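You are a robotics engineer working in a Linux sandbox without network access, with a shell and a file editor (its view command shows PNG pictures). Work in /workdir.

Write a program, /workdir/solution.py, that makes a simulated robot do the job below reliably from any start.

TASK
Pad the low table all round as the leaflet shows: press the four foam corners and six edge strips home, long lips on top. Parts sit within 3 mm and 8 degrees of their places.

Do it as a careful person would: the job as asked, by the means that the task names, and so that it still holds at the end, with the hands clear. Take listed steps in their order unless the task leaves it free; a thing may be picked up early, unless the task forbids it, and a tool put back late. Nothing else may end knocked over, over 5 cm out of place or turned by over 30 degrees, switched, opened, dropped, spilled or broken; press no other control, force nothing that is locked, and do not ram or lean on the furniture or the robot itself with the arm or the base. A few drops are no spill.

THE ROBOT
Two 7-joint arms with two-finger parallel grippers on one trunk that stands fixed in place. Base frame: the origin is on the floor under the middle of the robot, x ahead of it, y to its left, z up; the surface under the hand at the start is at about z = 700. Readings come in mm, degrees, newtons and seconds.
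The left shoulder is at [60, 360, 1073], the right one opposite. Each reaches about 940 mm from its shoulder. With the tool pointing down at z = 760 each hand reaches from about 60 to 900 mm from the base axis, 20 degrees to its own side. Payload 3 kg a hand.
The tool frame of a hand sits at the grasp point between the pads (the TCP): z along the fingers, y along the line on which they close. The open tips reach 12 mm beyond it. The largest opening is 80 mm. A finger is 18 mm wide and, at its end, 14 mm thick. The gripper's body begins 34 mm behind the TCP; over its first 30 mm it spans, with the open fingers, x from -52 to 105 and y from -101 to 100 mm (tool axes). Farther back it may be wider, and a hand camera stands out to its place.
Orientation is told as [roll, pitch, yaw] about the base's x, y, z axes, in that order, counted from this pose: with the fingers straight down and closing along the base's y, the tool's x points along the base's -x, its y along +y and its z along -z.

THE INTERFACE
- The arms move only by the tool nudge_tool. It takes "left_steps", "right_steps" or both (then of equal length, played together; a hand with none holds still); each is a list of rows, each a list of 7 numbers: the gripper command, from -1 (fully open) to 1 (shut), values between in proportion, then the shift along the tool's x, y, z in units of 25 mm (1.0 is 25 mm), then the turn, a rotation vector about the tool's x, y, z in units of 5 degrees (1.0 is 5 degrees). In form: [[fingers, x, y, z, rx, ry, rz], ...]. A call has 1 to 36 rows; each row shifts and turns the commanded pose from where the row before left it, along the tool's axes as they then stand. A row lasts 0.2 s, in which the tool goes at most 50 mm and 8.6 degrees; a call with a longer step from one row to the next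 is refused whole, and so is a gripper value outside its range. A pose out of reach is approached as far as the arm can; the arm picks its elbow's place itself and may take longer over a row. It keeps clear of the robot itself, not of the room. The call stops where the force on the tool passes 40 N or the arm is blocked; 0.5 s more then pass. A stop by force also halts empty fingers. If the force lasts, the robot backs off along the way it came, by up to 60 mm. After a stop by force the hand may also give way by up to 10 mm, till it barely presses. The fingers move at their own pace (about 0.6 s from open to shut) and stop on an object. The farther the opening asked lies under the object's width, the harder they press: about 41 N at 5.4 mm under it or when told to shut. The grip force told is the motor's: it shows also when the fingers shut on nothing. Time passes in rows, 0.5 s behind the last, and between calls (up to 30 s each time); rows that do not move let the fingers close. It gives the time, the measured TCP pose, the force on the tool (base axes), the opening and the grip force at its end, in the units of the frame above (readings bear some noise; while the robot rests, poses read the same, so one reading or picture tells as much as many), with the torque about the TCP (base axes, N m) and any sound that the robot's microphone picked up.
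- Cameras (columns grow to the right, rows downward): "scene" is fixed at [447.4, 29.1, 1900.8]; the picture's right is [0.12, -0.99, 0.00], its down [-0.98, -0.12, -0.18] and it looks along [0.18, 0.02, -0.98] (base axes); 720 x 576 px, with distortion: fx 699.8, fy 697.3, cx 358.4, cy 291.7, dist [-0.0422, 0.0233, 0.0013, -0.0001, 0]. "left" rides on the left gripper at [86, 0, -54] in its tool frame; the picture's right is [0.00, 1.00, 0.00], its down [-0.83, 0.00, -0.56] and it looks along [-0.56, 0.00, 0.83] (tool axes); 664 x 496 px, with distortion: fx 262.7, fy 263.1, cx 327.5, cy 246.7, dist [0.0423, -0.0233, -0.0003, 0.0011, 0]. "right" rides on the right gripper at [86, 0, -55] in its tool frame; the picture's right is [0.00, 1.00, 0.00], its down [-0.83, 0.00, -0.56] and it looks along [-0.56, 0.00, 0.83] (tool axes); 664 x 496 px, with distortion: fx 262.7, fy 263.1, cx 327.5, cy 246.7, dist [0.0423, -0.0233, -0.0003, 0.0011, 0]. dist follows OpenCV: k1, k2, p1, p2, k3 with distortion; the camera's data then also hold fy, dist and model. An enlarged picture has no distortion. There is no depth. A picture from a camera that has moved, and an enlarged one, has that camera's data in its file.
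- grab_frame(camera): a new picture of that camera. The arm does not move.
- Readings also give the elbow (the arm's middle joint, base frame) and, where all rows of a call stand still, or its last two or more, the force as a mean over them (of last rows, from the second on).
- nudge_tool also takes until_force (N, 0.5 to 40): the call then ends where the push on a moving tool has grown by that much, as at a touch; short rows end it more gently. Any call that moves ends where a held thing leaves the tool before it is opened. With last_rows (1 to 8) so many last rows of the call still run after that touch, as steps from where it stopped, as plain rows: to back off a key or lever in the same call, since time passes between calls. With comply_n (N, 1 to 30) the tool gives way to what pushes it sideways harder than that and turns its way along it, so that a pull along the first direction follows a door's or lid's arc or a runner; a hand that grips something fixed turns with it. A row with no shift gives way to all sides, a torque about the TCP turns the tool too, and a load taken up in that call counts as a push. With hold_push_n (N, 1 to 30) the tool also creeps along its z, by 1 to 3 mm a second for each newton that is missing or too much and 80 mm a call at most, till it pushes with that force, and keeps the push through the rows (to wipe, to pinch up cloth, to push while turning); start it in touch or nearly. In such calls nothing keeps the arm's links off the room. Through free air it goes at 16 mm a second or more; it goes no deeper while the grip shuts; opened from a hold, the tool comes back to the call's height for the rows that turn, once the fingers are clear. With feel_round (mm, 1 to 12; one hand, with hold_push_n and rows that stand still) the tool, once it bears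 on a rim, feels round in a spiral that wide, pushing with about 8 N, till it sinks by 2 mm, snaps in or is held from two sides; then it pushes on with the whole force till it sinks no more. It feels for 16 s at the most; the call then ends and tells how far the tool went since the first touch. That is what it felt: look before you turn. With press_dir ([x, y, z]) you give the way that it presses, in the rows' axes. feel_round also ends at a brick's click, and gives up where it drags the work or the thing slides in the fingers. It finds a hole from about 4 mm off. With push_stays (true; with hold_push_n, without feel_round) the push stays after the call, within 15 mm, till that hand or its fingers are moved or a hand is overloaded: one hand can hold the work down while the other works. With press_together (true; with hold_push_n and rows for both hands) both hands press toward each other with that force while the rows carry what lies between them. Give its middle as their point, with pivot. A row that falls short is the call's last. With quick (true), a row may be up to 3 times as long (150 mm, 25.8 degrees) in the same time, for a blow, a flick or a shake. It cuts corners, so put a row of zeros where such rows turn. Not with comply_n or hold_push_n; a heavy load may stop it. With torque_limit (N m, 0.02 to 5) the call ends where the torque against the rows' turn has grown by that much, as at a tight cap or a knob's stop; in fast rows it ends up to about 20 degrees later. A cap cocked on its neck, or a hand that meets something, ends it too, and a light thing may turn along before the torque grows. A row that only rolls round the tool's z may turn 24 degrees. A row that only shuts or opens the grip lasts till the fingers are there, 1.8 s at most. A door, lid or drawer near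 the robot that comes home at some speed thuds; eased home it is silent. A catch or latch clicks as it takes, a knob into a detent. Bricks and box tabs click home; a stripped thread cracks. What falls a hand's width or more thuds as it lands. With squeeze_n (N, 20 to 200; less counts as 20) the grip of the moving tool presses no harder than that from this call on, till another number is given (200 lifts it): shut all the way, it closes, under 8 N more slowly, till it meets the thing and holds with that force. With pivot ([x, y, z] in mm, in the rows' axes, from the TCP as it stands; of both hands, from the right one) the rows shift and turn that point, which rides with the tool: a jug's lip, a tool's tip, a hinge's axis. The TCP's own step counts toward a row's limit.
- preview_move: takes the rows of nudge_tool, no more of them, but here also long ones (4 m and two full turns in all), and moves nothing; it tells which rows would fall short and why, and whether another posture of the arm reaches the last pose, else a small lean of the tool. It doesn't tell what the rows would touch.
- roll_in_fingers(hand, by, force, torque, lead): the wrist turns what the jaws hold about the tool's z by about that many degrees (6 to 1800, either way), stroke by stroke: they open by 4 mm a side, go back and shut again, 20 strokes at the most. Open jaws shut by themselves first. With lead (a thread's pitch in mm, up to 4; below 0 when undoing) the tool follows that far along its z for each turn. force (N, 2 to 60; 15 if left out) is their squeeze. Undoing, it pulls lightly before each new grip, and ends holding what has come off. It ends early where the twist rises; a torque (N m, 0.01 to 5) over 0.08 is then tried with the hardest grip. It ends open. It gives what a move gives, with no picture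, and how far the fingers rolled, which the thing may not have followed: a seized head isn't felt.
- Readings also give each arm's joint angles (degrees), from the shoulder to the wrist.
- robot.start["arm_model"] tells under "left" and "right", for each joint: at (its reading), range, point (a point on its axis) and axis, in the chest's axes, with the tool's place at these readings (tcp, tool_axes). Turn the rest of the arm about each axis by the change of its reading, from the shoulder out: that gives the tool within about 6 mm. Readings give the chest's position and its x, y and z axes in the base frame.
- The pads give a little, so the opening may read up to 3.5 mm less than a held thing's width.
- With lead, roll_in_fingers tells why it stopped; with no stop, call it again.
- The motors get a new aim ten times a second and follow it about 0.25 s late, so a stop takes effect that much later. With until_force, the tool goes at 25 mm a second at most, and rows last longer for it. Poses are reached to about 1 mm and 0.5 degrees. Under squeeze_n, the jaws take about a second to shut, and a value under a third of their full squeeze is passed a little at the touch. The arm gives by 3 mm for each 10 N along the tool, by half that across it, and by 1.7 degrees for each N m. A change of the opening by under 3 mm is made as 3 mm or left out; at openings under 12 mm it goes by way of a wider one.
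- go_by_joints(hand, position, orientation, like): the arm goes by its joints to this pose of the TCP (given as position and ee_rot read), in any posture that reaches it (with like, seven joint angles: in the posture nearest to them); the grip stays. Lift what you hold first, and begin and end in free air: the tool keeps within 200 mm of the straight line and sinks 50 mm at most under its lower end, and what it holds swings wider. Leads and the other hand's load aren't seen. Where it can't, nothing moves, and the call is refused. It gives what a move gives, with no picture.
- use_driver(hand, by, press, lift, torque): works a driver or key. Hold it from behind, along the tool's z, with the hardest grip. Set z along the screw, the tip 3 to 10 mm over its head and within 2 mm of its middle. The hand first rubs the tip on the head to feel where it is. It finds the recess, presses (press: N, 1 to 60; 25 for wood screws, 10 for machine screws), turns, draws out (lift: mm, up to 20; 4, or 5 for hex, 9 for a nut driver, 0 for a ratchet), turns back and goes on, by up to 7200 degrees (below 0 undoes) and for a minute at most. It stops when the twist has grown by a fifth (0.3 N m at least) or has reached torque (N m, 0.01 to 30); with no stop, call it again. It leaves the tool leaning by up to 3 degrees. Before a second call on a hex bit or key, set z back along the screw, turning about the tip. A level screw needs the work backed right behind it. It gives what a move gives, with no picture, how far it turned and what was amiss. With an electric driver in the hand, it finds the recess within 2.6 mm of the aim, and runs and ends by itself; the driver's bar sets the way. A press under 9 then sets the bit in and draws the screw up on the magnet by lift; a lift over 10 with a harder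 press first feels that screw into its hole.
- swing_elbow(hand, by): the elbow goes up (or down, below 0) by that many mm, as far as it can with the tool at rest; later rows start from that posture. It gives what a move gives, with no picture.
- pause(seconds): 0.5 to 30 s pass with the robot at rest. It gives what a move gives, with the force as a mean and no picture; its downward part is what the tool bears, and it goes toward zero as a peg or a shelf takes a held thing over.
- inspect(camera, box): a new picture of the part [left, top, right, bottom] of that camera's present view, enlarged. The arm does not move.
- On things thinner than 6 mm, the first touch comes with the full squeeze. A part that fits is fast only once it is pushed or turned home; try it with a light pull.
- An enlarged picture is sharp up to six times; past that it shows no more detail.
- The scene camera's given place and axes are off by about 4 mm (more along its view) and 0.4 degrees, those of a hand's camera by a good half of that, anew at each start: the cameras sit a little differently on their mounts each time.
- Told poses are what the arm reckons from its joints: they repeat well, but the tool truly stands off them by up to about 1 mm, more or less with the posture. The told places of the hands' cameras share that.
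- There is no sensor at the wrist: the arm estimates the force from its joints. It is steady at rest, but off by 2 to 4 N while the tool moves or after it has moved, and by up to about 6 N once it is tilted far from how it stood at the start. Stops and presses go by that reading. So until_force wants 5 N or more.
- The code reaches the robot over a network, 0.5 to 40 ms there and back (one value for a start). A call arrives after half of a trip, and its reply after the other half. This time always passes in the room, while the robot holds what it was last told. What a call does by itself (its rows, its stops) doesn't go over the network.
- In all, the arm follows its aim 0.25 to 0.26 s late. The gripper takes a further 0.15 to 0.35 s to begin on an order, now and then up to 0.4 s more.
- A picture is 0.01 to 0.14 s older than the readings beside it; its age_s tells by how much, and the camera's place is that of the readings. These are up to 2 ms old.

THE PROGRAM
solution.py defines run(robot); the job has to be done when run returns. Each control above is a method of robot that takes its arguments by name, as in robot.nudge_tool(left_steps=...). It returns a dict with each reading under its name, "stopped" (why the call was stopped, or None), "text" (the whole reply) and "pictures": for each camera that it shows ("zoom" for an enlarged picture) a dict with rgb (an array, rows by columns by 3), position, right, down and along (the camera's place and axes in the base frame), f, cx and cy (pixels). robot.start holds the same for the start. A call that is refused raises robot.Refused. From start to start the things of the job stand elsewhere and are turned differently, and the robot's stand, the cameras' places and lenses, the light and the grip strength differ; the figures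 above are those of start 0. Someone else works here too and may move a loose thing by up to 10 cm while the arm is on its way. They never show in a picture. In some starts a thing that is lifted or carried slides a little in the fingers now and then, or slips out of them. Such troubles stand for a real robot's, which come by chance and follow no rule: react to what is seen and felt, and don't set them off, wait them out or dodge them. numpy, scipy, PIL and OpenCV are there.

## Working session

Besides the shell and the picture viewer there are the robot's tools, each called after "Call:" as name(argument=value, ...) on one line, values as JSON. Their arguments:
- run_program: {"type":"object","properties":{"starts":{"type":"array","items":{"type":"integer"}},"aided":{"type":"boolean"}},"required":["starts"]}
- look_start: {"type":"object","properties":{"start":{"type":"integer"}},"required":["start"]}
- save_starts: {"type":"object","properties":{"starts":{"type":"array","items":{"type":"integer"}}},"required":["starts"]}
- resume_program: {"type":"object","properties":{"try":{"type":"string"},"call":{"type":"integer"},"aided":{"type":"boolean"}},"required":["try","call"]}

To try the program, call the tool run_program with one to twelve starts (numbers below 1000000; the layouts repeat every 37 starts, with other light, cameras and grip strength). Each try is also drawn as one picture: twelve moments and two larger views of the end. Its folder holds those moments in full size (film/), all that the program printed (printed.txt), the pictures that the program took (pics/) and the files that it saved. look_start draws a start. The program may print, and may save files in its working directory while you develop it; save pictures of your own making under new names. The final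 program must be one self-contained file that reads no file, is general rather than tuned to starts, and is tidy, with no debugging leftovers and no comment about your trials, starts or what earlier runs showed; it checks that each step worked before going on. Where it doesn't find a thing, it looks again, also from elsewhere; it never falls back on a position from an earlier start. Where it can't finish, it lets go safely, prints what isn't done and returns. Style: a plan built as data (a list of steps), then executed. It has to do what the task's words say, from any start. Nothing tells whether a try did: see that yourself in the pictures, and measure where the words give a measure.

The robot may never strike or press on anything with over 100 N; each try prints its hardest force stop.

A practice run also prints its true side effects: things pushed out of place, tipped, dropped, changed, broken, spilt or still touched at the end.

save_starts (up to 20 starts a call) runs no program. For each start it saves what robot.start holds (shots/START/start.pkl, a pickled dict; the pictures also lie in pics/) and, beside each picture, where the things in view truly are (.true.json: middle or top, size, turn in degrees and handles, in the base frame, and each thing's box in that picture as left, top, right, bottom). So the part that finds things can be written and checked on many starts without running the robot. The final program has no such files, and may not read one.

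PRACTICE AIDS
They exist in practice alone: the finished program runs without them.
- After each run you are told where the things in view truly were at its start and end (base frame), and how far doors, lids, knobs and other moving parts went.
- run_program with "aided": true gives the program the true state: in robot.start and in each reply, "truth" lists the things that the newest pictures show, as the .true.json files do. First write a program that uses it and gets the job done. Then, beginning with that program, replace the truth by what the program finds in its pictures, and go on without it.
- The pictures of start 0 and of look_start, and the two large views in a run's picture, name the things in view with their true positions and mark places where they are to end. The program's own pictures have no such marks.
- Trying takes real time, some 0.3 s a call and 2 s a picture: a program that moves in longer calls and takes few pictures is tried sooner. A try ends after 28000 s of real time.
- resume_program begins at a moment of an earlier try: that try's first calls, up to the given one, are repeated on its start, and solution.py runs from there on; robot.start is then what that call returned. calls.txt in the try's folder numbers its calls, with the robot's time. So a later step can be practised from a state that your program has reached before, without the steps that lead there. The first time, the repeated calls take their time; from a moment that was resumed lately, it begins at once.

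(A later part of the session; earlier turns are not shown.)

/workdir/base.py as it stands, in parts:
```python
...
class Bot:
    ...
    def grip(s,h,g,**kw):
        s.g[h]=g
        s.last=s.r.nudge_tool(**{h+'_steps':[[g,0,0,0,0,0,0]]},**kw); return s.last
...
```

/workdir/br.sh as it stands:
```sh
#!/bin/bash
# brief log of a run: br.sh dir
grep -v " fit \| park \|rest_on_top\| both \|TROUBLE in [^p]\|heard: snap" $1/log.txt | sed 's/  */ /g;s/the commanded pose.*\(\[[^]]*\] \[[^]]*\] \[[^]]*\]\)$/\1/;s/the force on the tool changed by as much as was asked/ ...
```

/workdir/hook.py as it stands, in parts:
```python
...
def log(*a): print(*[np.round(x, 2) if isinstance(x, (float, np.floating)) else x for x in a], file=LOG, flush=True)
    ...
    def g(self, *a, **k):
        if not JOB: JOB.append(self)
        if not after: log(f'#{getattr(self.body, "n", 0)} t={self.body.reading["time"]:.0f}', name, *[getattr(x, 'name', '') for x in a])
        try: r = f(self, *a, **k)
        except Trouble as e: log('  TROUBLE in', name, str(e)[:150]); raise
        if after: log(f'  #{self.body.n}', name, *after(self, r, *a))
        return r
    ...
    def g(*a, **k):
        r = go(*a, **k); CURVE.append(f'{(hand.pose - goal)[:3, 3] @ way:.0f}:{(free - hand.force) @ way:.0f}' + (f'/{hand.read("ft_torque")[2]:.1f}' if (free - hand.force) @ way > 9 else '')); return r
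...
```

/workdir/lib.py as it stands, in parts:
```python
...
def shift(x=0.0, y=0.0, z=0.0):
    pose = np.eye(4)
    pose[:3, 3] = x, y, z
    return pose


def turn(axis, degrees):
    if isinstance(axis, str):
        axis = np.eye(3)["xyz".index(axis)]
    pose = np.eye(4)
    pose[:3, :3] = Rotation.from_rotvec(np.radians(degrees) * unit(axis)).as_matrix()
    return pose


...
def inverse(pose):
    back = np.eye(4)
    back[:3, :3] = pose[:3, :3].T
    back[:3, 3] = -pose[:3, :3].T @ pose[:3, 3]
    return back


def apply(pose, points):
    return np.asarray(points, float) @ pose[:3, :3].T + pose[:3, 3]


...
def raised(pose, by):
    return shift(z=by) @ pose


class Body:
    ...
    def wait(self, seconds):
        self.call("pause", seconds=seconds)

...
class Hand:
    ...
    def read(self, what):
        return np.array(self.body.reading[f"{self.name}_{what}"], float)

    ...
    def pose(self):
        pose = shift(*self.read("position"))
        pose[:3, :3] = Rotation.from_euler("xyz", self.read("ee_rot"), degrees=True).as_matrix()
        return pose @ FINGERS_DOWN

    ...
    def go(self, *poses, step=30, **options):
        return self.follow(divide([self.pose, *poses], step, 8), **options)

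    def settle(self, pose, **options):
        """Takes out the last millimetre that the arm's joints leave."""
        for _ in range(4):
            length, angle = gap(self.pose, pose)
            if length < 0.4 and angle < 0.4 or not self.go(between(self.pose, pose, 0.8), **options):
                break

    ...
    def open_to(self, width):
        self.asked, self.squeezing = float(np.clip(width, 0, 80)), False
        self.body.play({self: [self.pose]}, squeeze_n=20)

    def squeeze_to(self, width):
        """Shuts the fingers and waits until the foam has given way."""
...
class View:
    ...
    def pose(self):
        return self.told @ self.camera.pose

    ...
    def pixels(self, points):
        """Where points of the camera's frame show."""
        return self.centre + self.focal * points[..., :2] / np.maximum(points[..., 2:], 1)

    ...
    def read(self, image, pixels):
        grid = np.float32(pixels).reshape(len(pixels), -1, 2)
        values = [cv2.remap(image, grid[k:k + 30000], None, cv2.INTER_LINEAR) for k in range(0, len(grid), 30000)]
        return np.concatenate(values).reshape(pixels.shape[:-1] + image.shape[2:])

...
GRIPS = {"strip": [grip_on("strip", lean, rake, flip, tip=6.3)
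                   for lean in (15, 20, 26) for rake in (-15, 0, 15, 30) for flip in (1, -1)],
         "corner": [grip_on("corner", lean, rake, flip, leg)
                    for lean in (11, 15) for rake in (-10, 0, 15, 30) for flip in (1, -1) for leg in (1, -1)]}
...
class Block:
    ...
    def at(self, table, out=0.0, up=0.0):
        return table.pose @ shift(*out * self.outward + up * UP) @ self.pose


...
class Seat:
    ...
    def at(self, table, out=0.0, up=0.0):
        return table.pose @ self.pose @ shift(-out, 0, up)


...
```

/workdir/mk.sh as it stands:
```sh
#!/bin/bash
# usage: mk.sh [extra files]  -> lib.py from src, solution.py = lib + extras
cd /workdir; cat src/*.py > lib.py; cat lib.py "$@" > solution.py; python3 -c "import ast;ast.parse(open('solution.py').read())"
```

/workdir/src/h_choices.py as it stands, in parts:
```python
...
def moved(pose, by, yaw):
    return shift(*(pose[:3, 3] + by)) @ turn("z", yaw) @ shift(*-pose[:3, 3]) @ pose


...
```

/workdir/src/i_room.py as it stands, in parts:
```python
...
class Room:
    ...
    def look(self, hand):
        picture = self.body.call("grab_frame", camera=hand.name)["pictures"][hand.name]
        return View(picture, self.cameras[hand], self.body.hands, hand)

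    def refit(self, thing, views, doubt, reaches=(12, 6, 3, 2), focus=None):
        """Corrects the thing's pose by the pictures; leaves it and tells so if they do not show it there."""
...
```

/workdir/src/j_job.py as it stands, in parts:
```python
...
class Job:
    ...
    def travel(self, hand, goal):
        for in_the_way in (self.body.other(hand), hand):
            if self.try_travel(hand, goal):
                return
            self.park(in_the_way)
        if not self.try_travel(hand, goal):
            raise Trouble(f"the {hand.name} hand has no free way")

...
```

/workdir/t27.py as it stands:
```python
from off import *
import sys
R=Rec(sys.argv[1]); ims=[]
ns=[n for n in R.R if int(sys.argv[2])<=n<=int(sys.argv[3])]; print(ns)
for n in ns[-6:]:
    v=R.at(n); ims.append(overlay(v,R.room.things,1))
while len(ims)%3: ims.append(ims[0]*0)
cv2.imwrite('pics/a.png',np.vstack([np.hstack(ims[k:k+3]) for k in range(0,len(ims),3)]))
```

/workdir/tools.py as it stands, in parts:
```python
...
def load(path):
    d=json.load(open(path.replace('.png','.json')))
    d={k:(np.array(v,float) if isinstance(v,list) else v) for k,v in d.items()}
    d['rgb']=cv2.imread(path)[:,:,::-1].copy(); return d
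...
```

```bash
cd /workdir; for s in 30 10 8 12 4 22 2 36 29 16 23 32; do echo == $s; grep -h "fit strip [lr]\|left the tool\| choose " runs/030_start$s/log.txt | awk '/choose/{if(l)print l; l=$1" "$3" g"$(NF-(($NF=="RELAY")?1:0)); f=0; next} /left the tool/{l=l" LEFT("$1",row"$5")"; next} {if(!f){i=index($0,"moved"); s=substr($0,i); gsub(/ +/," ",s); sub(/err.*tilt/,"tilt",s); l=l" "s; f=1}} END{print l}' | grep "moved\|LEFT"; done 2>&1 | cut -c1-150
```

```text
== 30
#138 right g10 moved [ 0.4 -0.1 -1.2 0.3 -1. 0. ] tilt 3.0/90 open 28.0 4.9N
#184 right g10 moved [ 0.5 1.1 -1.2 0.5 -1.1 0.1] tilt 2.8/92 open 28.4 4.9N
#310 left g29 LEFT(#378,row4)
#436 left g10 moved [ 1.9 2.5 -1.2 -0.2 -4.1 -0.3] tilt 0.8/94 open 28.2 4.1N
#496 right g10 moved [-0.6 1. -1.5 0.2 -0.5 0.1] tilt 3.5/91 open 28.0 5.9N
#559 left g10 moved [ 0.7 -0.7 -2.2 1.4 -0.1 0.4] tilt 5.2/91 open 27.8 5.2N
#620 left g10 moved [ 0.7 -0.3 -2.4 0. -0.3 -0.2] tilt 2.8/91 open 27.8 5.7N
== 10
#145 right g10 LEFT(#158,row3) LEFT(TROUBLE,rowin)
#169 right g10 moved [-0.4 -0.3 -1. 1.1 2.5 0.2] tilt 2.9/88 open 28.4 6.2N
== 8
#212 left g15 moved [ 0.2 0.1 -2.2 -0.3 -2.6 0.1] tilt 9.4/102 open 28.4 5.8N
#274 left g11 moved [ 0.5 -0.9 -1.3 -0.9 0.7 -0.5] tilt 5.9/95 open 28.1 6.6N
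#445 right g13 moved [-0.5 0.2 -2. -0.2 -2.4 -0.2] tilt 7.0/89 open 28.4 6.3N
#494 left g10 LEFT(#509,row3) moved [ 1.1 0.9 -2.1 -0.9 -9.3 -0.4] tilt 11.2/102 open 27.7 5.1N
#518 left g10 moved [ 0.9 -0.1 -1.9 1.1 -0. 0.3] tilt 7.4/86 open 28.1 7.3N
#574 right g13 moved [ 0.5 0.7 -1.9 -0.2 -2.7 -0. ] tilt 3.1/84 open 28.1 7.0N
#629 right g11 moved [ 0.3 0.6 -1.8 -0.8 -1.9 -0.4] tilt 3.9/83 open 28.1 6.9N
== 12
#144 right g10 moved [ -1.7 1.1 1.7 -0.3 -11.1 -0.1] tilt 11.8/107 open 27.5 3.4N
#171 right g11 moved [ 0.3 -0.8 -1.7 0. 0. 0. ] tilt 3.0/94 open 27.8 4.5N
#246 right g10 moved [-0.5 1. -2. 0.9 0.7 0.1] tilt 2.5/90 open 28.0 4.5N
#312 left g27 LEFT(#373,row1)
#450 left g15 moved [-1. 1.2 -1.2 -0.5 -0.9 -0.3] tilt 2.2/84 open 27.5 5.1N
#509 right g10 moved [-0.2 0.7 -1.6 1.1 -0.7 0.6] tilt 4.1/93 open 27.5 5.0N
== 4
== 22
#132 right g11 moved [ 0.3 -1.5 -0.7 -0.3 -0.4 -0.1] tilt 4.2/90 open 28.0 5.4N
#193 right g11 moved [ 0.4 -2.5 -1.7 -0.4 -1.2 -0.1] tilt 3.8/90 open 28.6 4.3N
#370 left g10 moved [ 1.2 -3.4 -1. 1.4 -2.5 0.4] tilt 1.7/84 open 28.8 4.3N
#432 right g10 moved [ 1.2 -0.2 -1.4 1.1 0.7 0.2] tilt 2.7/94 open 28.2 4.8N
#495 left g11 moved [-2.1 -1.8 -1.7 -0.6 -5.2 -0.1] tilt 6.4/91 open 28.6 4.5N
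#542 left g12 moved [-0.9 -1.1 -1.9 1. -1.9 0.2] tilt 4.6/89 open 28.8 4.0N
== 2
== 36
#86 right g23 LEFT(#149,row1)
#153 left g2 LEFT(#168,row7) LEFT(TROUBLE,rowin) LEFT(TROUBLE,rowin)
== 29
== 16
#153 right g10 moved [ 0.2 0. -1.6 0.6 -0.8 0.2] tilt 6.7/95 open 28.2 4.2N
#210 right g13 LEFT(#227,row3) LEFT(TROUBLE,rowin) LEFT(TROUBLE,rowin)
#238 right g12 moved [-0. -0.5 -2.1 0.2 -1.9 -0.5] tilt 7.6/99 open 28.2 4.7N
#459 right g13 moved [ 0.3 0.5 -1.3 0.1 -0.8 -0.1] tilt 5.2/86 open 27.9 5.1N
== 23
== 32
#152 right g10 LEFT(#162,row1) LEFT(#171,row5) moved [ 1.9 -1.2 -0.2 -0.3 -10.8 -0. ] tilt 11.3/102 open 27.2 5.0N
#180 right g11 moved [-0.2 0.2 -1. -2.7 -8.1 -0.3] tilt 9.7/99 open 28.0 4.8N
#299 right g13 moved [-0.7 -1.4 -1.5 0.6 -1.4 0.5] tilt 4.1/91 open 28.0 6.1N
#419 left g23 LEFT(#432,row5)
#498 left g10 LEFT(#512,row1) moved [ 1.2 0.3 2.6 -0.3 -10.9 -0.2] tilt 7.0/101 open 28.0 4.2N
#527 left g10 moved [ 1.8 0.9 -1. 0.4 -1.4 0. ] tilt 1.9/88 open 27.6 6.3N
#585 right g10 moved [ 1.2 -1.3 -0.9 0.4 -3.8 -0.1] tilt 7.2/100 open 28.0 4.8N
#655 left g10 LEFT(#673,row5)
#686 left g10 moved [ -1.1 -1.4 2.5 0.2 -11.4 -0.1] tilt 11.0/107 open 28.0 4.3N
#713 left g10 LEFT(#726,row5) LEFT(TROUBLE,rowin)
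```

```bash
cd /workdir; cat x3.py; cat x4.py | head -40; ls runs | tr '\n' ' '; for d in runs/028*; do echo $d; sed 's/  */ /g' $d/log.txt | cut -c1-200 | head -40; done
```

```text
def open_to(self, width, n=200):
    self.asked = float(np.clip(width, 0, 80)); self.body.play({self: [self.pose]}, squeeze_n=n)
def insist(hand, way, **k):
    stops = 0
    for p in way:
        for _ in range(6):
            if hand.go(p, **k): break
            stops += 1
    return stops
def trial(job,hand,guard,grip,dz,squeeze,n=200):
    b=job.body; hand.asked=min(80,grip.width+14)
    hand.go(raised(guard.pose@grip.pose,35)); v=job.room.look(hand)
    if not job.room.refit(guard,[v],(8,8,.5,.5,.5,10),(25,12,6,3,2)): return False
    goal=raised(guard.pose@grip.pose,dz)
    hand.go(raised(goal,20),goal,step=6); hand.settle(goal); open_to(hand,grip.width-squeeze,n); b.wait(1.5)
    F=[float(hand.read('gripper_force'))]; p0=guard.pose
    guard.carrier,guard.pose,guard.width=hand,inverse(hand.pose)@guard.pose,grip.width
    S=[insist(hand,[raised(goal,20)],step=5)]; F.append(float(hand.read('gripper_force'))); up=raised(goal,20)
    for k in range(2):
        S.append(insist(hand,[raised(up,105),moved(raised(up,105),(-60,0,0),-40),raised(up,105),up],step=36,degrees=8.1)); F.append(float(hand.read('gripper_force')))
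    log('== dz',dz,'squeeze',squeeze,n,'open',hand.opening,F,'stops',S)
    job.room.refit(guard,[job.room.look(hand)],(3,3,3,6,6,6),(20,10,5,3,2))
    hand.go(raised(goal,1),step=3,until_force=8); open_to(hand,grip.width+14); b.wait(.6); guard.carrier,guard.pose=None,p0
    return True
def test(job):
    hand=job.hands[1]; guard=min(job.loose,key=lambda g:np.linalg.norm(g.pose[:2,3]-hand.pose[:2,3])+99*(g.kind!='corner'))
    guard.pose[2,3]=732.2
    for dz,sq,n in ((0,22,200),(0,18,200),(0,26,200),(0,22,20),(0,15,200),(0,18,20),(0,12,200)):
        if not trial(job,hand,guard,GRIPS['corner'][3],dz,sq,n): break
    guard=min(job.loose,key=lambda g:np.linalg.norm(g.pose[:2,3]-(750,-200))+999*(g.kind!='strip')); guard.pose[2,3]=732.2
    hand.go(raised(hand.pose,60)); job.travel(hand,raised(guard.pose@GRIPS['strip'][11].pose,60))
    for gi,dz,sq,n in ((11,0,10,200),(19,0,10,200),(19,0,13,200),(11,0,13,200),(19,0,16,200),(3,0,10,200),(19,0,7.5,200),(11,0,7.5,200)):
        log('grip',gi)
        if not trial(job,hand,guard,GRIPS['strip'][gi],dz,sq,n): break
def test(job):
    for k,lee in ((2,5.5),(3,0)):
        seat=job.seats[k]; seat.leeway=np.sign(seat.leeway)*lee
        for a in range(2):
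            try:
                if a: job.recover(); seat.leeway*=.6
                job.pad(seat); break
            except Trouble as e: log('T',e)
003_start0 004_start0 005_start36 006_start36 007_start36 008_start0 009_start0 010_start110 010_start147 010_start184 010_start221 010_start258 010_start73 011_start0 011_start37 011_start74 012_start34 012_start36 013_start34 013_start36 014_start36 015_start36 016_start36 017_start110 017_start35 017_start73 018_start0 018_start12 018_start2 018_start28 018_start30 018_start33 019_start22 019_start36 020_start22 020_start36 021_start36 022_start36 023_start22 023_start36 024_start22 025_start1 025_start10 025_start11 025_start13 025_start14 025_start3 025_start4 025_start5 025_start6 025_start7 025_start8 025_start9 026_start14 026_start22 027_start10 027_start22 028_start10 029_start10 029_start22 029_start4 029_start6 030_start10 030_start12 030_start16 030_start2 030_start22 030_start23 030_start29 030_start30 030_start32 030_start36 030_start4 030_start8 runs/028_start10
 #85 fit corner None ok 0.93 122 moved [-0.6 -0.4 0. -0.4 0. -0.6] err [-0.5 -1.5 0.2] dyaw -0.2 tilt 0.8/90 
== dz 0 squeeze 22 200 open 48.2 [9.7, 9.9, 9.7, 9.9] stops [0, 0, 0]
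 #99 fit corner right ok 0.79 72 moved [-0.8 -1.8 -0.1 -3.9 -3.3 -1.3] err [-1.3 -2.2 -0.4] dyaw -2.0 tilt 5.0/94 open 48.2 9.9N
 #104 fit corner None ok 0.86 114 moved [ 1.4 -0.4 -0.2 -0.2 0. -0.5] err [ 0.2 -1.2 -0. ] dyaw 0.3 tilt 0.6/90 
== dz 0 squeeze 18 200 open 51.5 [6.7, 6.5, 6.9, 7.1] stops [0, 0, 0]
 #121 fit corner right ok 0.85 80 moved [-1.3 -2. -0.3 -2.1 -0.7 -1.5] err [-2. -2.2 -0.8] dyaw -1.4 tilt 1.6/91 open 51.5 7.1N
 #126 fit corner None ok 0.92 126 moved [ 0.3 -0.9 0. -0.3 0. -0. ] err [-0.2 -1.4 0. ] dyaw 0.3 tilt 0.3/90 
== dz 0 squeeze 26 200 open 45.2 [13.5, 14.1, 13.5, 13.9] stops [0, 0, 0]
 #142 fit corner right ok 0.86 75 moved [-1.6 -2.5 -0.7 -1.5 0.2 -0.7] err [-1.9 -3. -1.7] dyaw -0.4 tilt 1.3/91 open 45.2 13.9N
 #147 fit corner None ok 0.89 120 moved [ 0.5 -0.2 -0. -0.1 0.2 -0.5] err [-0.4 -1. 0. ] dyaw -0.2 tilt 0.1/90 
== dz 0 squeeze 22 20 open 48.5 [8.8, 9.3, 9.6, 10.0] stops [0, 0, 0]
 #164 fit corner right ok 0.90 79 moved [-0.9 -2.6 0.1 -0.9 -0.1 -0.4] err [-1.9 -3.2 -1.3] dyaw -1.0 tilt 1.1/91 open 48.5 10.0N
 #169 fit corner None ok 0.90 120 moved [ 0.7 -0.7 -0.2 -0.1 0. -0.1] err [-0.4 -1. -0.2] dyaw -0.3 tilt 0.1/90 
 #175 stopped in row 1 (right hand): the held thing left the tool; the commanded pose is now the measured one [] [-1.2, 0.3, 1.5] [-1.9, -0.3, 0.4]
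== dz 0 squeeze 15 200 open 54.1 [6.2, 6.0, 5.7, 5.4] stops [0, 0, 0]
 #186 fit corner right ok 0.83 74 moved [-0.2 -1.5 -0.9 -1.8 -1.4 -1.9] err [-1.7 -2.8 -1.6] dyaw -1.2 tilt 2.4/91 open 54.1 5.4N
 #191 fit corner None ok 0.90 119 moved [ 1.3 -0.2 0.5 -0.1 0.1 -0.3] err [-0.5 -1.3 0.3] dyaw 0.4 tilt 0.2/90 
== dz 0 squeeze 18 20 open 51.5 [3.4, 6.4, 6.0, 6.3] stops [0, 0, 0]
 #208 fit corner right ok 0.87 84 moved [ 0.7 -1.3 -3. -4.7 -4.1 -1.5] err [-1. -1.7 -0.4] dyaw -0.4 tilt 6.7/95 open 51.5 6.3N
 #213 fit corner None ok 0.91 121 moved [ 3.6 -2.1 -0.2 0. 0. -0.7] err [-0.5 -1.4 0.1] dyaw -0.3 tilt 0.2/90 
 #221 stopped in row 5 (right hand): the held thing left the tool; the commanded pose is now the measured one ['heard: thud'] [-2.3, 0.7, 2.8] [-1.4, 1.7, -0.7]
== dz 0 squeeze 12 200 open 56.1 [3.8, 3.5, 0.0, 0.0] stops [0, 1, 0]
 #228 fit corner right FAIL 0.13 12 moved [0. 0. 0. 0. 0. 0.] err [-26.2 -13.6 20. ] dyaw 21.2 tilt 0.3/90 open 56.1 0.0N
 #229 stopped in row 6 (right hand): the force on the tool changed by as much as was asked; the commanded pose now l [] [-2.3, -1.2, 1.0] [-0.7, 1.1, 0.3]
grip 11
 #235 fit strip None ok 1.00 141 moved [ 2.3 2.2 0.9 -0. 0.2 -0. ] err [1.3 1.2 1.2] dyaw 0.0 tilt 2.4/90 
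 #237 stopped in row 1 (right hand): the held thing left the tool; the commanded pose is now the measured one [] [-1.5, 1.3, 2.2] [-1.6, 2.1, -0.4]
== dz 0 squeeze 10 200 open 27.7 [7.9, 7.1, 7.0, 7.9] stops [0, 0, 0]
 #248 fit strip right ok 0.65 87 moved [ 2. -0.8 -1.5 -1.3 -0.5 -0.2] err [ 2.1 0.8 -0.8] dyaw -0.7 tilt 3.3/89 open 27.7 7.9N
grip 19
 #253 fit strip None ok 0.68 99 moved [-0.5 1. 0.1 -0.3 -0.1 0.4] err [ 1.7 1.2 -0.8] dyaw -0.5 tilt 2.5/102 
 #259 stopped in row 1 (right hand): the force on the tool passed its limit at 77 N (the readings are from after the [] [-0.7, 1.1, 1.7] [-1.3, 0.8, -0.1]
== dz 0 squeeze 10 200 open 30.4 [4.1, 4.3, 3.6, 3.7] stops [0, 0, 0]
 #270 fit strip right ok 0.79 85 moved [ 1.3 0.1 -0.2 0.6 -4.8 -0.3] err [1.5 1.6 1.7] dyaw 0.3 tilt 7.5/105 open 30.4 3.7N
grip 19
 #275 fit strip None ok 0.67 110 moved [ 2.7 -0.1 0.1 -0.2 -0.1 0.3] err [ 2.4 2.1 -0.6] dyaw -0.3 tilt 2.5/102 
 #281 stopped in row 1 (right hand): the force on the tool passed its limit at 49 N (the readings are from after the [] [-2.4, 0.3, 1.0] [-1.6, 1.6, -1.0]
== dz 0 squeeze 13 200 open 27.1 [0.0, 5.5, 5.5, 5.5] stops [0, 0, 0]
 #292 fit strip right ok 0.70 74 moved [ 2.9 -0. -0.1 3.9 -2.7 1. ] err [-0.5 4.4 5.9] dyaw 0.8 tilt 6.7/108 open 27.1 5.5N
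 #293 stopped in row 7 (right hand): the force on the tool changed by as much as was asked; the commanded pose now l [] [-3.1, 1.7, 2.1] [-1.2, 1.3, 0.1]
```

```bash
cd /workdir; cat > x3.py <<'E'
def insist(hand, way, **k):
    stops = 0
    for p in way:
        for _ in range(6):
            if hand.go(p, **k): break
            stops += 1
    return stops
def trial(job,hand,guard,grip,squeeze):
    b=job.body; hand.asked=min(80,grip.width+14)
    hand.go(raised(guard.pose@grip.pose,35)); v=job.room.look(hand)
    if not job.room.refit(guard,[v],(8,8,.5,.5,.5,10),(25,12,6,3,2)): return False
    goal=guard.pose@grip.pose
    hand.go(raised(goal,20),goal,step=6); hand.settle(goal); hand.squeeze_to(grip.width-squeeze)
    F=[float(hand.read('gripper_force'))]; p0=guard.pose; f=hand.force
    guard.carrier,guard.pose,guard.grip=hand,inverse(grip.pose),grip
    S=[insist(hand,[raised(goal,20)],step=5)]; F.append(float(hand.read('gripper_force'))); up=raised(goal,20)
    for k in range(2):
        S.append(insist(hand,[raised(up,175),moved(raised(up,175),(-120,0,0),-60),raised(up,175),up],step=38)); F.append(float(hand.read('gripper_force')))
    log('== grip',GRIPS['strip'].index(grip),'squeeze',squeeze,'open',hand.opening,F,'stops',S,f)
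    job.room.refit(guard,[job.room.look(hand)],(3,3,3,6,6,6),(20,10,5,3,2))
    hand.go(raised(p0@inverse(guard.pose),1),step=3,until_force=8); hand.open_to(grip.width+14); b.wait(.6); guard.carrier,guard.pose=None,p0
    return True
def test(job):
    hand=job.hands[1]
    guard=min(job.loose,key=lambda g:np.linalg.norm(g.pose[:2,3]-(700,-150))+999*(g.kind!='strip')); guard.pose=shift(711,-155,732.2)@turn('z',-3)
    hand.go(raised(hand.pose,60)); job.travel(hand,raised(guard.pose@GRIPS['strip'][10].pose,60))
    for gi,sq in ((10,19),(10,23),(10,15),(2,19),(18,19),(10,27),(2,23),(18,23),(10,19),(2,15),(10,11),(10,19)):
        if not trial(job,hand,guard,GRIPS['strip'][gi],sq): break
E
python3 res.py 030_start32 152 x3.py
```

```text
(no output)
```

Call:
resume_program(try="030_start32", call=152, aided=true)

```text
start 32: the program ran to its end; ended at 270 s after 27 calls; force stops 1, the hardest at 40 N; side effects: none; picture: runs/031_start32/film.png
truly, at the start (base frame, mm): low table middle [692.0, 174.0, 788.0], turned -11.0 degrees; foam corner piece middle [618.0, 455.0, 732.0], turned 41.0 degrees; foam corner piece middle [617.0, -106.0, 732.0], turned 44.0 degrees; foam corner piece middle [617.0, -204.0, 732.0], turned 47.0 degrees; foam corner piece middle [616.0, 549.0, 732.0], turned 50.0 degrees; foam edge strip middle [711.0, 515.0, 732.0], turned -88.0 degrees; foam edge strip middle [711.0, -155.0, 732.0], turned -93.0 degrees; foam edge strip middle [783.0, 515.0, 732.0], turned -91.0 degrees; foam edge strip middle [783.0, -155.0, 732.0], turned -88.0 degrees; foam edge strip middle [855.0, 515.0, 732.0], turned -93.0 degrees; foam edge strip middle [855.0, -155.0, 732.0], turned -91.0 degrees
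truly, at the end (base frame, mm): low table middle [538.0, 144.0, 780.0], turned 13.0 degrees; foam corner piece middle [618.0, 455.0, 732.0], turned 41.0 degrees; foam corner piece middle [383.0, -4.0, 837.0], turned -32.0 degrees; foam corner piece middle [734.0, 77.0, 857.0], turned 58.0 degrees; foam corner piece middle [616.0, 549.0, 732.0], turned 50.0 degrees; foam edge strip middle [711.0, 515.0, 732.0], turned -88.0 degrees; foam edge strip middle [669.0, -154.0, 733.0], turned -93.0 degrees; foam edge strip middle [783.0, 515.0, 732.0], turned -91.0 degrees; foam edge strip middle [783.0, -155.0, 732.0], turned -88.0 degrees; foam edge strip middle [855.0, 515.0, 732.0], turned -93.0 degrees; foam edge strip middle [855.0, -155.0, 732.0], turned -91.0 degrees; sponge middle [572.0, -335.0, 716.0]; dark work board middle [835.0, 180.0, 707.0], turned -90.0 degrees; spare corner guard middle [609.0, -439.0, 719.0], turned -134.0 degrees; guard tray middle [655.0, -495.0, 717.0], turned -90.0 degrees; guard leaflet middle [1029.0, 180.0, 848.0], turned -90.0 degrees
truly, parts that move: spray bottle trigger turns from 0 (shut) to 20 (open) degrees: -0 at the start, -0 to -0 on the way, -0 at the end
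```

```bash
cd /workdir; d=$(ls -d runs/* | tail -1); grep -v "fit strip None" $d/log.txt | sed 's/  */ /g;s/the commanded pose.*\(\[[^]]*\] \[[^]]*\] \[[^]]*\]\)$/\1/' | cut -c1-170; python3 t27.py runs/030_start23 134 138
```

```text
== grip 10 squeeze 19 open 22.4 [17.4, 17.9, 20.1, 19.7] stops [0, 0, 0] [-2.1 -0.2 0.2]
 #174 fit strip right ok 0.86 108 moved [ 1.9 1.3 -1.8 1.8 -2.8 0.2] err [ 2.2 0.8 -0.7] dyaw 0.1 tilt 3.2/95 open 22.4 19.7N
[134, 136, 138]
```

View /workdir/pics/a.png

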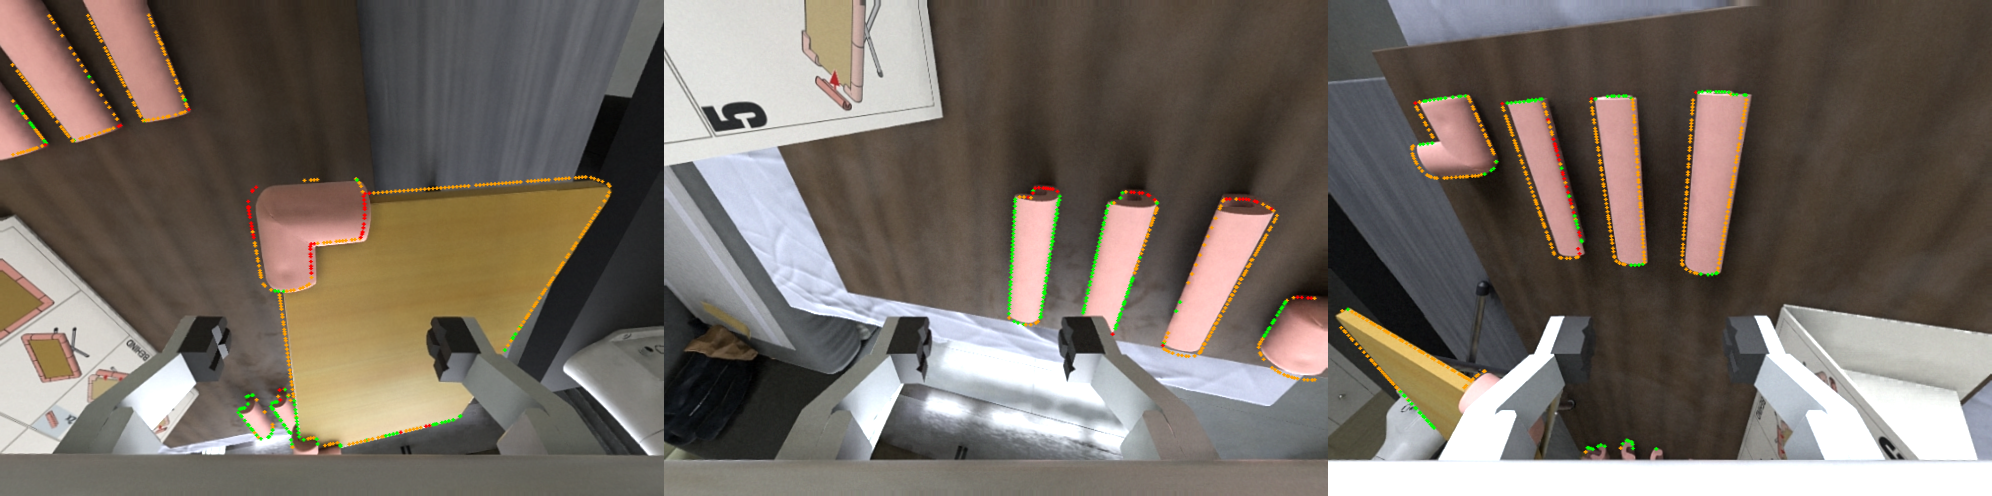

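```bash
cd /workdir; W=150 ./br.sh runs/030_start12 | grep -A9 "pad one strip second" | head -16; W=150 ./br.sh runs/030_start16 | grep -A12 "pad the strip other short" | head -14 | tail -11; cat > t32.py <<'E'
from off import *
import sys
ims=[]
for a in sys.argv[1:]:
    run,n,x,y=a.split(':'); R=Rec('runs/'+run); v=R.at(int(n))
    p=v.pixels(apply(inverse(v.pose),(float(x),float(y),732))); c=np.clip(p,(110,110),v.size-110).astype(int)
    im=v.rgb[c[1]-110:c[1]+110,c[0]-110:c[0]+110,::-1]
    im=np.uint8(255*(np.clip(im,0,255)/255)**0.7)
    ims.append(cv2.resize(im,None,fx=2.2,fy=2.2,interpolation=cv2.INTER_CUBIC))
while len(ims)%4: ims.append(ims[0]*0)
cv2.imwrite('pics/a.png',np.vstack([np.hstack(ims[k:k+4]) for k in range(0,len(ims),4)]))
E
python3 - <<'E'
import os,pickle
os.chdir('/workdir')
for s in (12,4,16,10): print(s,[(r['n'],r['hand'][0]) for r in pickle.load(open(f'runs/030_start{s}/rec.pkl','rb'))][-26:-10])
E
```

```text
#564 t=751 pad one strip second long side
 #564 choose left [734.1 464.8 730.8] grip 10 
 #566 examine True err [ 0.6 -2.6 2.4] dyaw -0.1 tilt 1.4/90 0.95 0.79 0.83 0.83 0.73 0.77
 TROUBLE in pad the strip is not where it was
#568 t=758 recover
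#568 t=758 search
#572 t=767 pad one strip second long side
 #572 choose left [681.2 481.9 729.8] grip 10 
 #576 examine False err [ 2.1 -0.8 0.4] dyaw -0.7 tilt 61.0/26 0.64 0.48 0.92 0.67 0.37 0.59
 TROUBLE in pad no strip can be brought there
#576 t=780 recover
#576 t=780 search
#580 t=787 pad one strip second long side
 TROUBLE in pad no strip can be brought there
#580 t=787 recover
#580 t=787 search
 TROUBLE in pad the strip is not where it was
#519 t=671 recover
#519 t=671 search
#523 t=680 pad the strip other short side
 #523 choose left [732.4 414.2 730.8] grip 10 RELAY
 #527 examine False err [-5.5 3.4 1.1] dyaw -0.3 tilt 96.5/90 0.58 0.36 0.55 0.45 0.59 0.74
 TROUBLE in pad no strip can be brought there
#527 t=694 recover
#527 t=694 search
#531 t=701 pad the strip other short side
 TROUBLE in pad no strip can be brought there
12 [(475, 'l'), (481, 'l'), (487, 'l'), (493, 'l'), (509, 'l'), (511, 'r'), (513, 'r'), (523, 'l'), (524, 'r'), (529, 'r'), (532, 'r'), (538, 'r'), (544, 'r'), (564, 'r'), (566, 'l'), (568, 'l')]
4 [(52, 'r'), (56, 'r'), (60, 'r'), (66, 'r'), (84, 'r'), (86, 'r'), (88, 'r'), (101, 'l'), (102, 'r'), (108, 'r'), (110, 'r'), (113, 'r'), (116, 'r'), (133, 'r'), (137, 'r'), (139, 'r')]
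16 [(430, 'l'), (434, 'l'), (437, 'l'), (443, 'l'), (459, 'l'), (461, 'r'), (463, 'r'), (475, 'l'), (476, 'r'), (484, 'r'), (490, 'r'), (494, 'r'), (496, 'r'), (515, 'r'), (517, 'l'), (519, 'l')]
10 [(123, 'r'), (144, 'r'), (147, 'r'), (149, 'r'), (168, 'l'), (169, 'r'), (171, 'r'), (173, 'r'), (185, 'l'), (186, 'r'), (194, 'r'), (198, 'r'), (200, 'r'), (206, 'r'), (222, 'r'), (226, 'r')]
```

```bash
cd /workdir; python3 - <<'E'
import os,pickle
os.chdir('/workdir')
for s,a in ((12,568),(4,139),(16,519),(10,200)): print(s,[(r['n'],r['hand'][0]) for r in pickle.load(open(f'runs/030_start{s}/rec.pkl','rb')) if a<=r['n']<a+50][:9])
E
python3 t32.py 030_start12:574:684:484 030_start12:576:684:484 030_start4:145:658:-224 030_start4:147:658:-224 030_start16:525:733:415 030_start16:527:733:415 030_start23:136:805:365 030_start23:138:805:365
```

```text
12 [(568, 'l'), (571, 'l'), (572, 'r'), (574, 'l'), (576, 'l'), (579, 'l'), (580, 'r'), (583, 'l'), (584, 'r')]
4 [(139, 'r'), (142, 'l'), (143, 'r'), (145, 'r'), (147, 'r'), (150, 'l'), (151, 'r'), (154, 'l'), (155, 'r')]
16 [(519, 'l'), (522, 'l'), (523, 'r'), (525, 'l'), (527, 'l'), (530, 'l'), (531, 'r'), (534, 'l'), (535, 'r')]
10 [(200, 'r'), (206, 'r'), (222, 'r'), (226, 'r'), (228, 'r'), (231, 'l'), (232, 'r'), (234, 'r'), (237, 'l')]
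```

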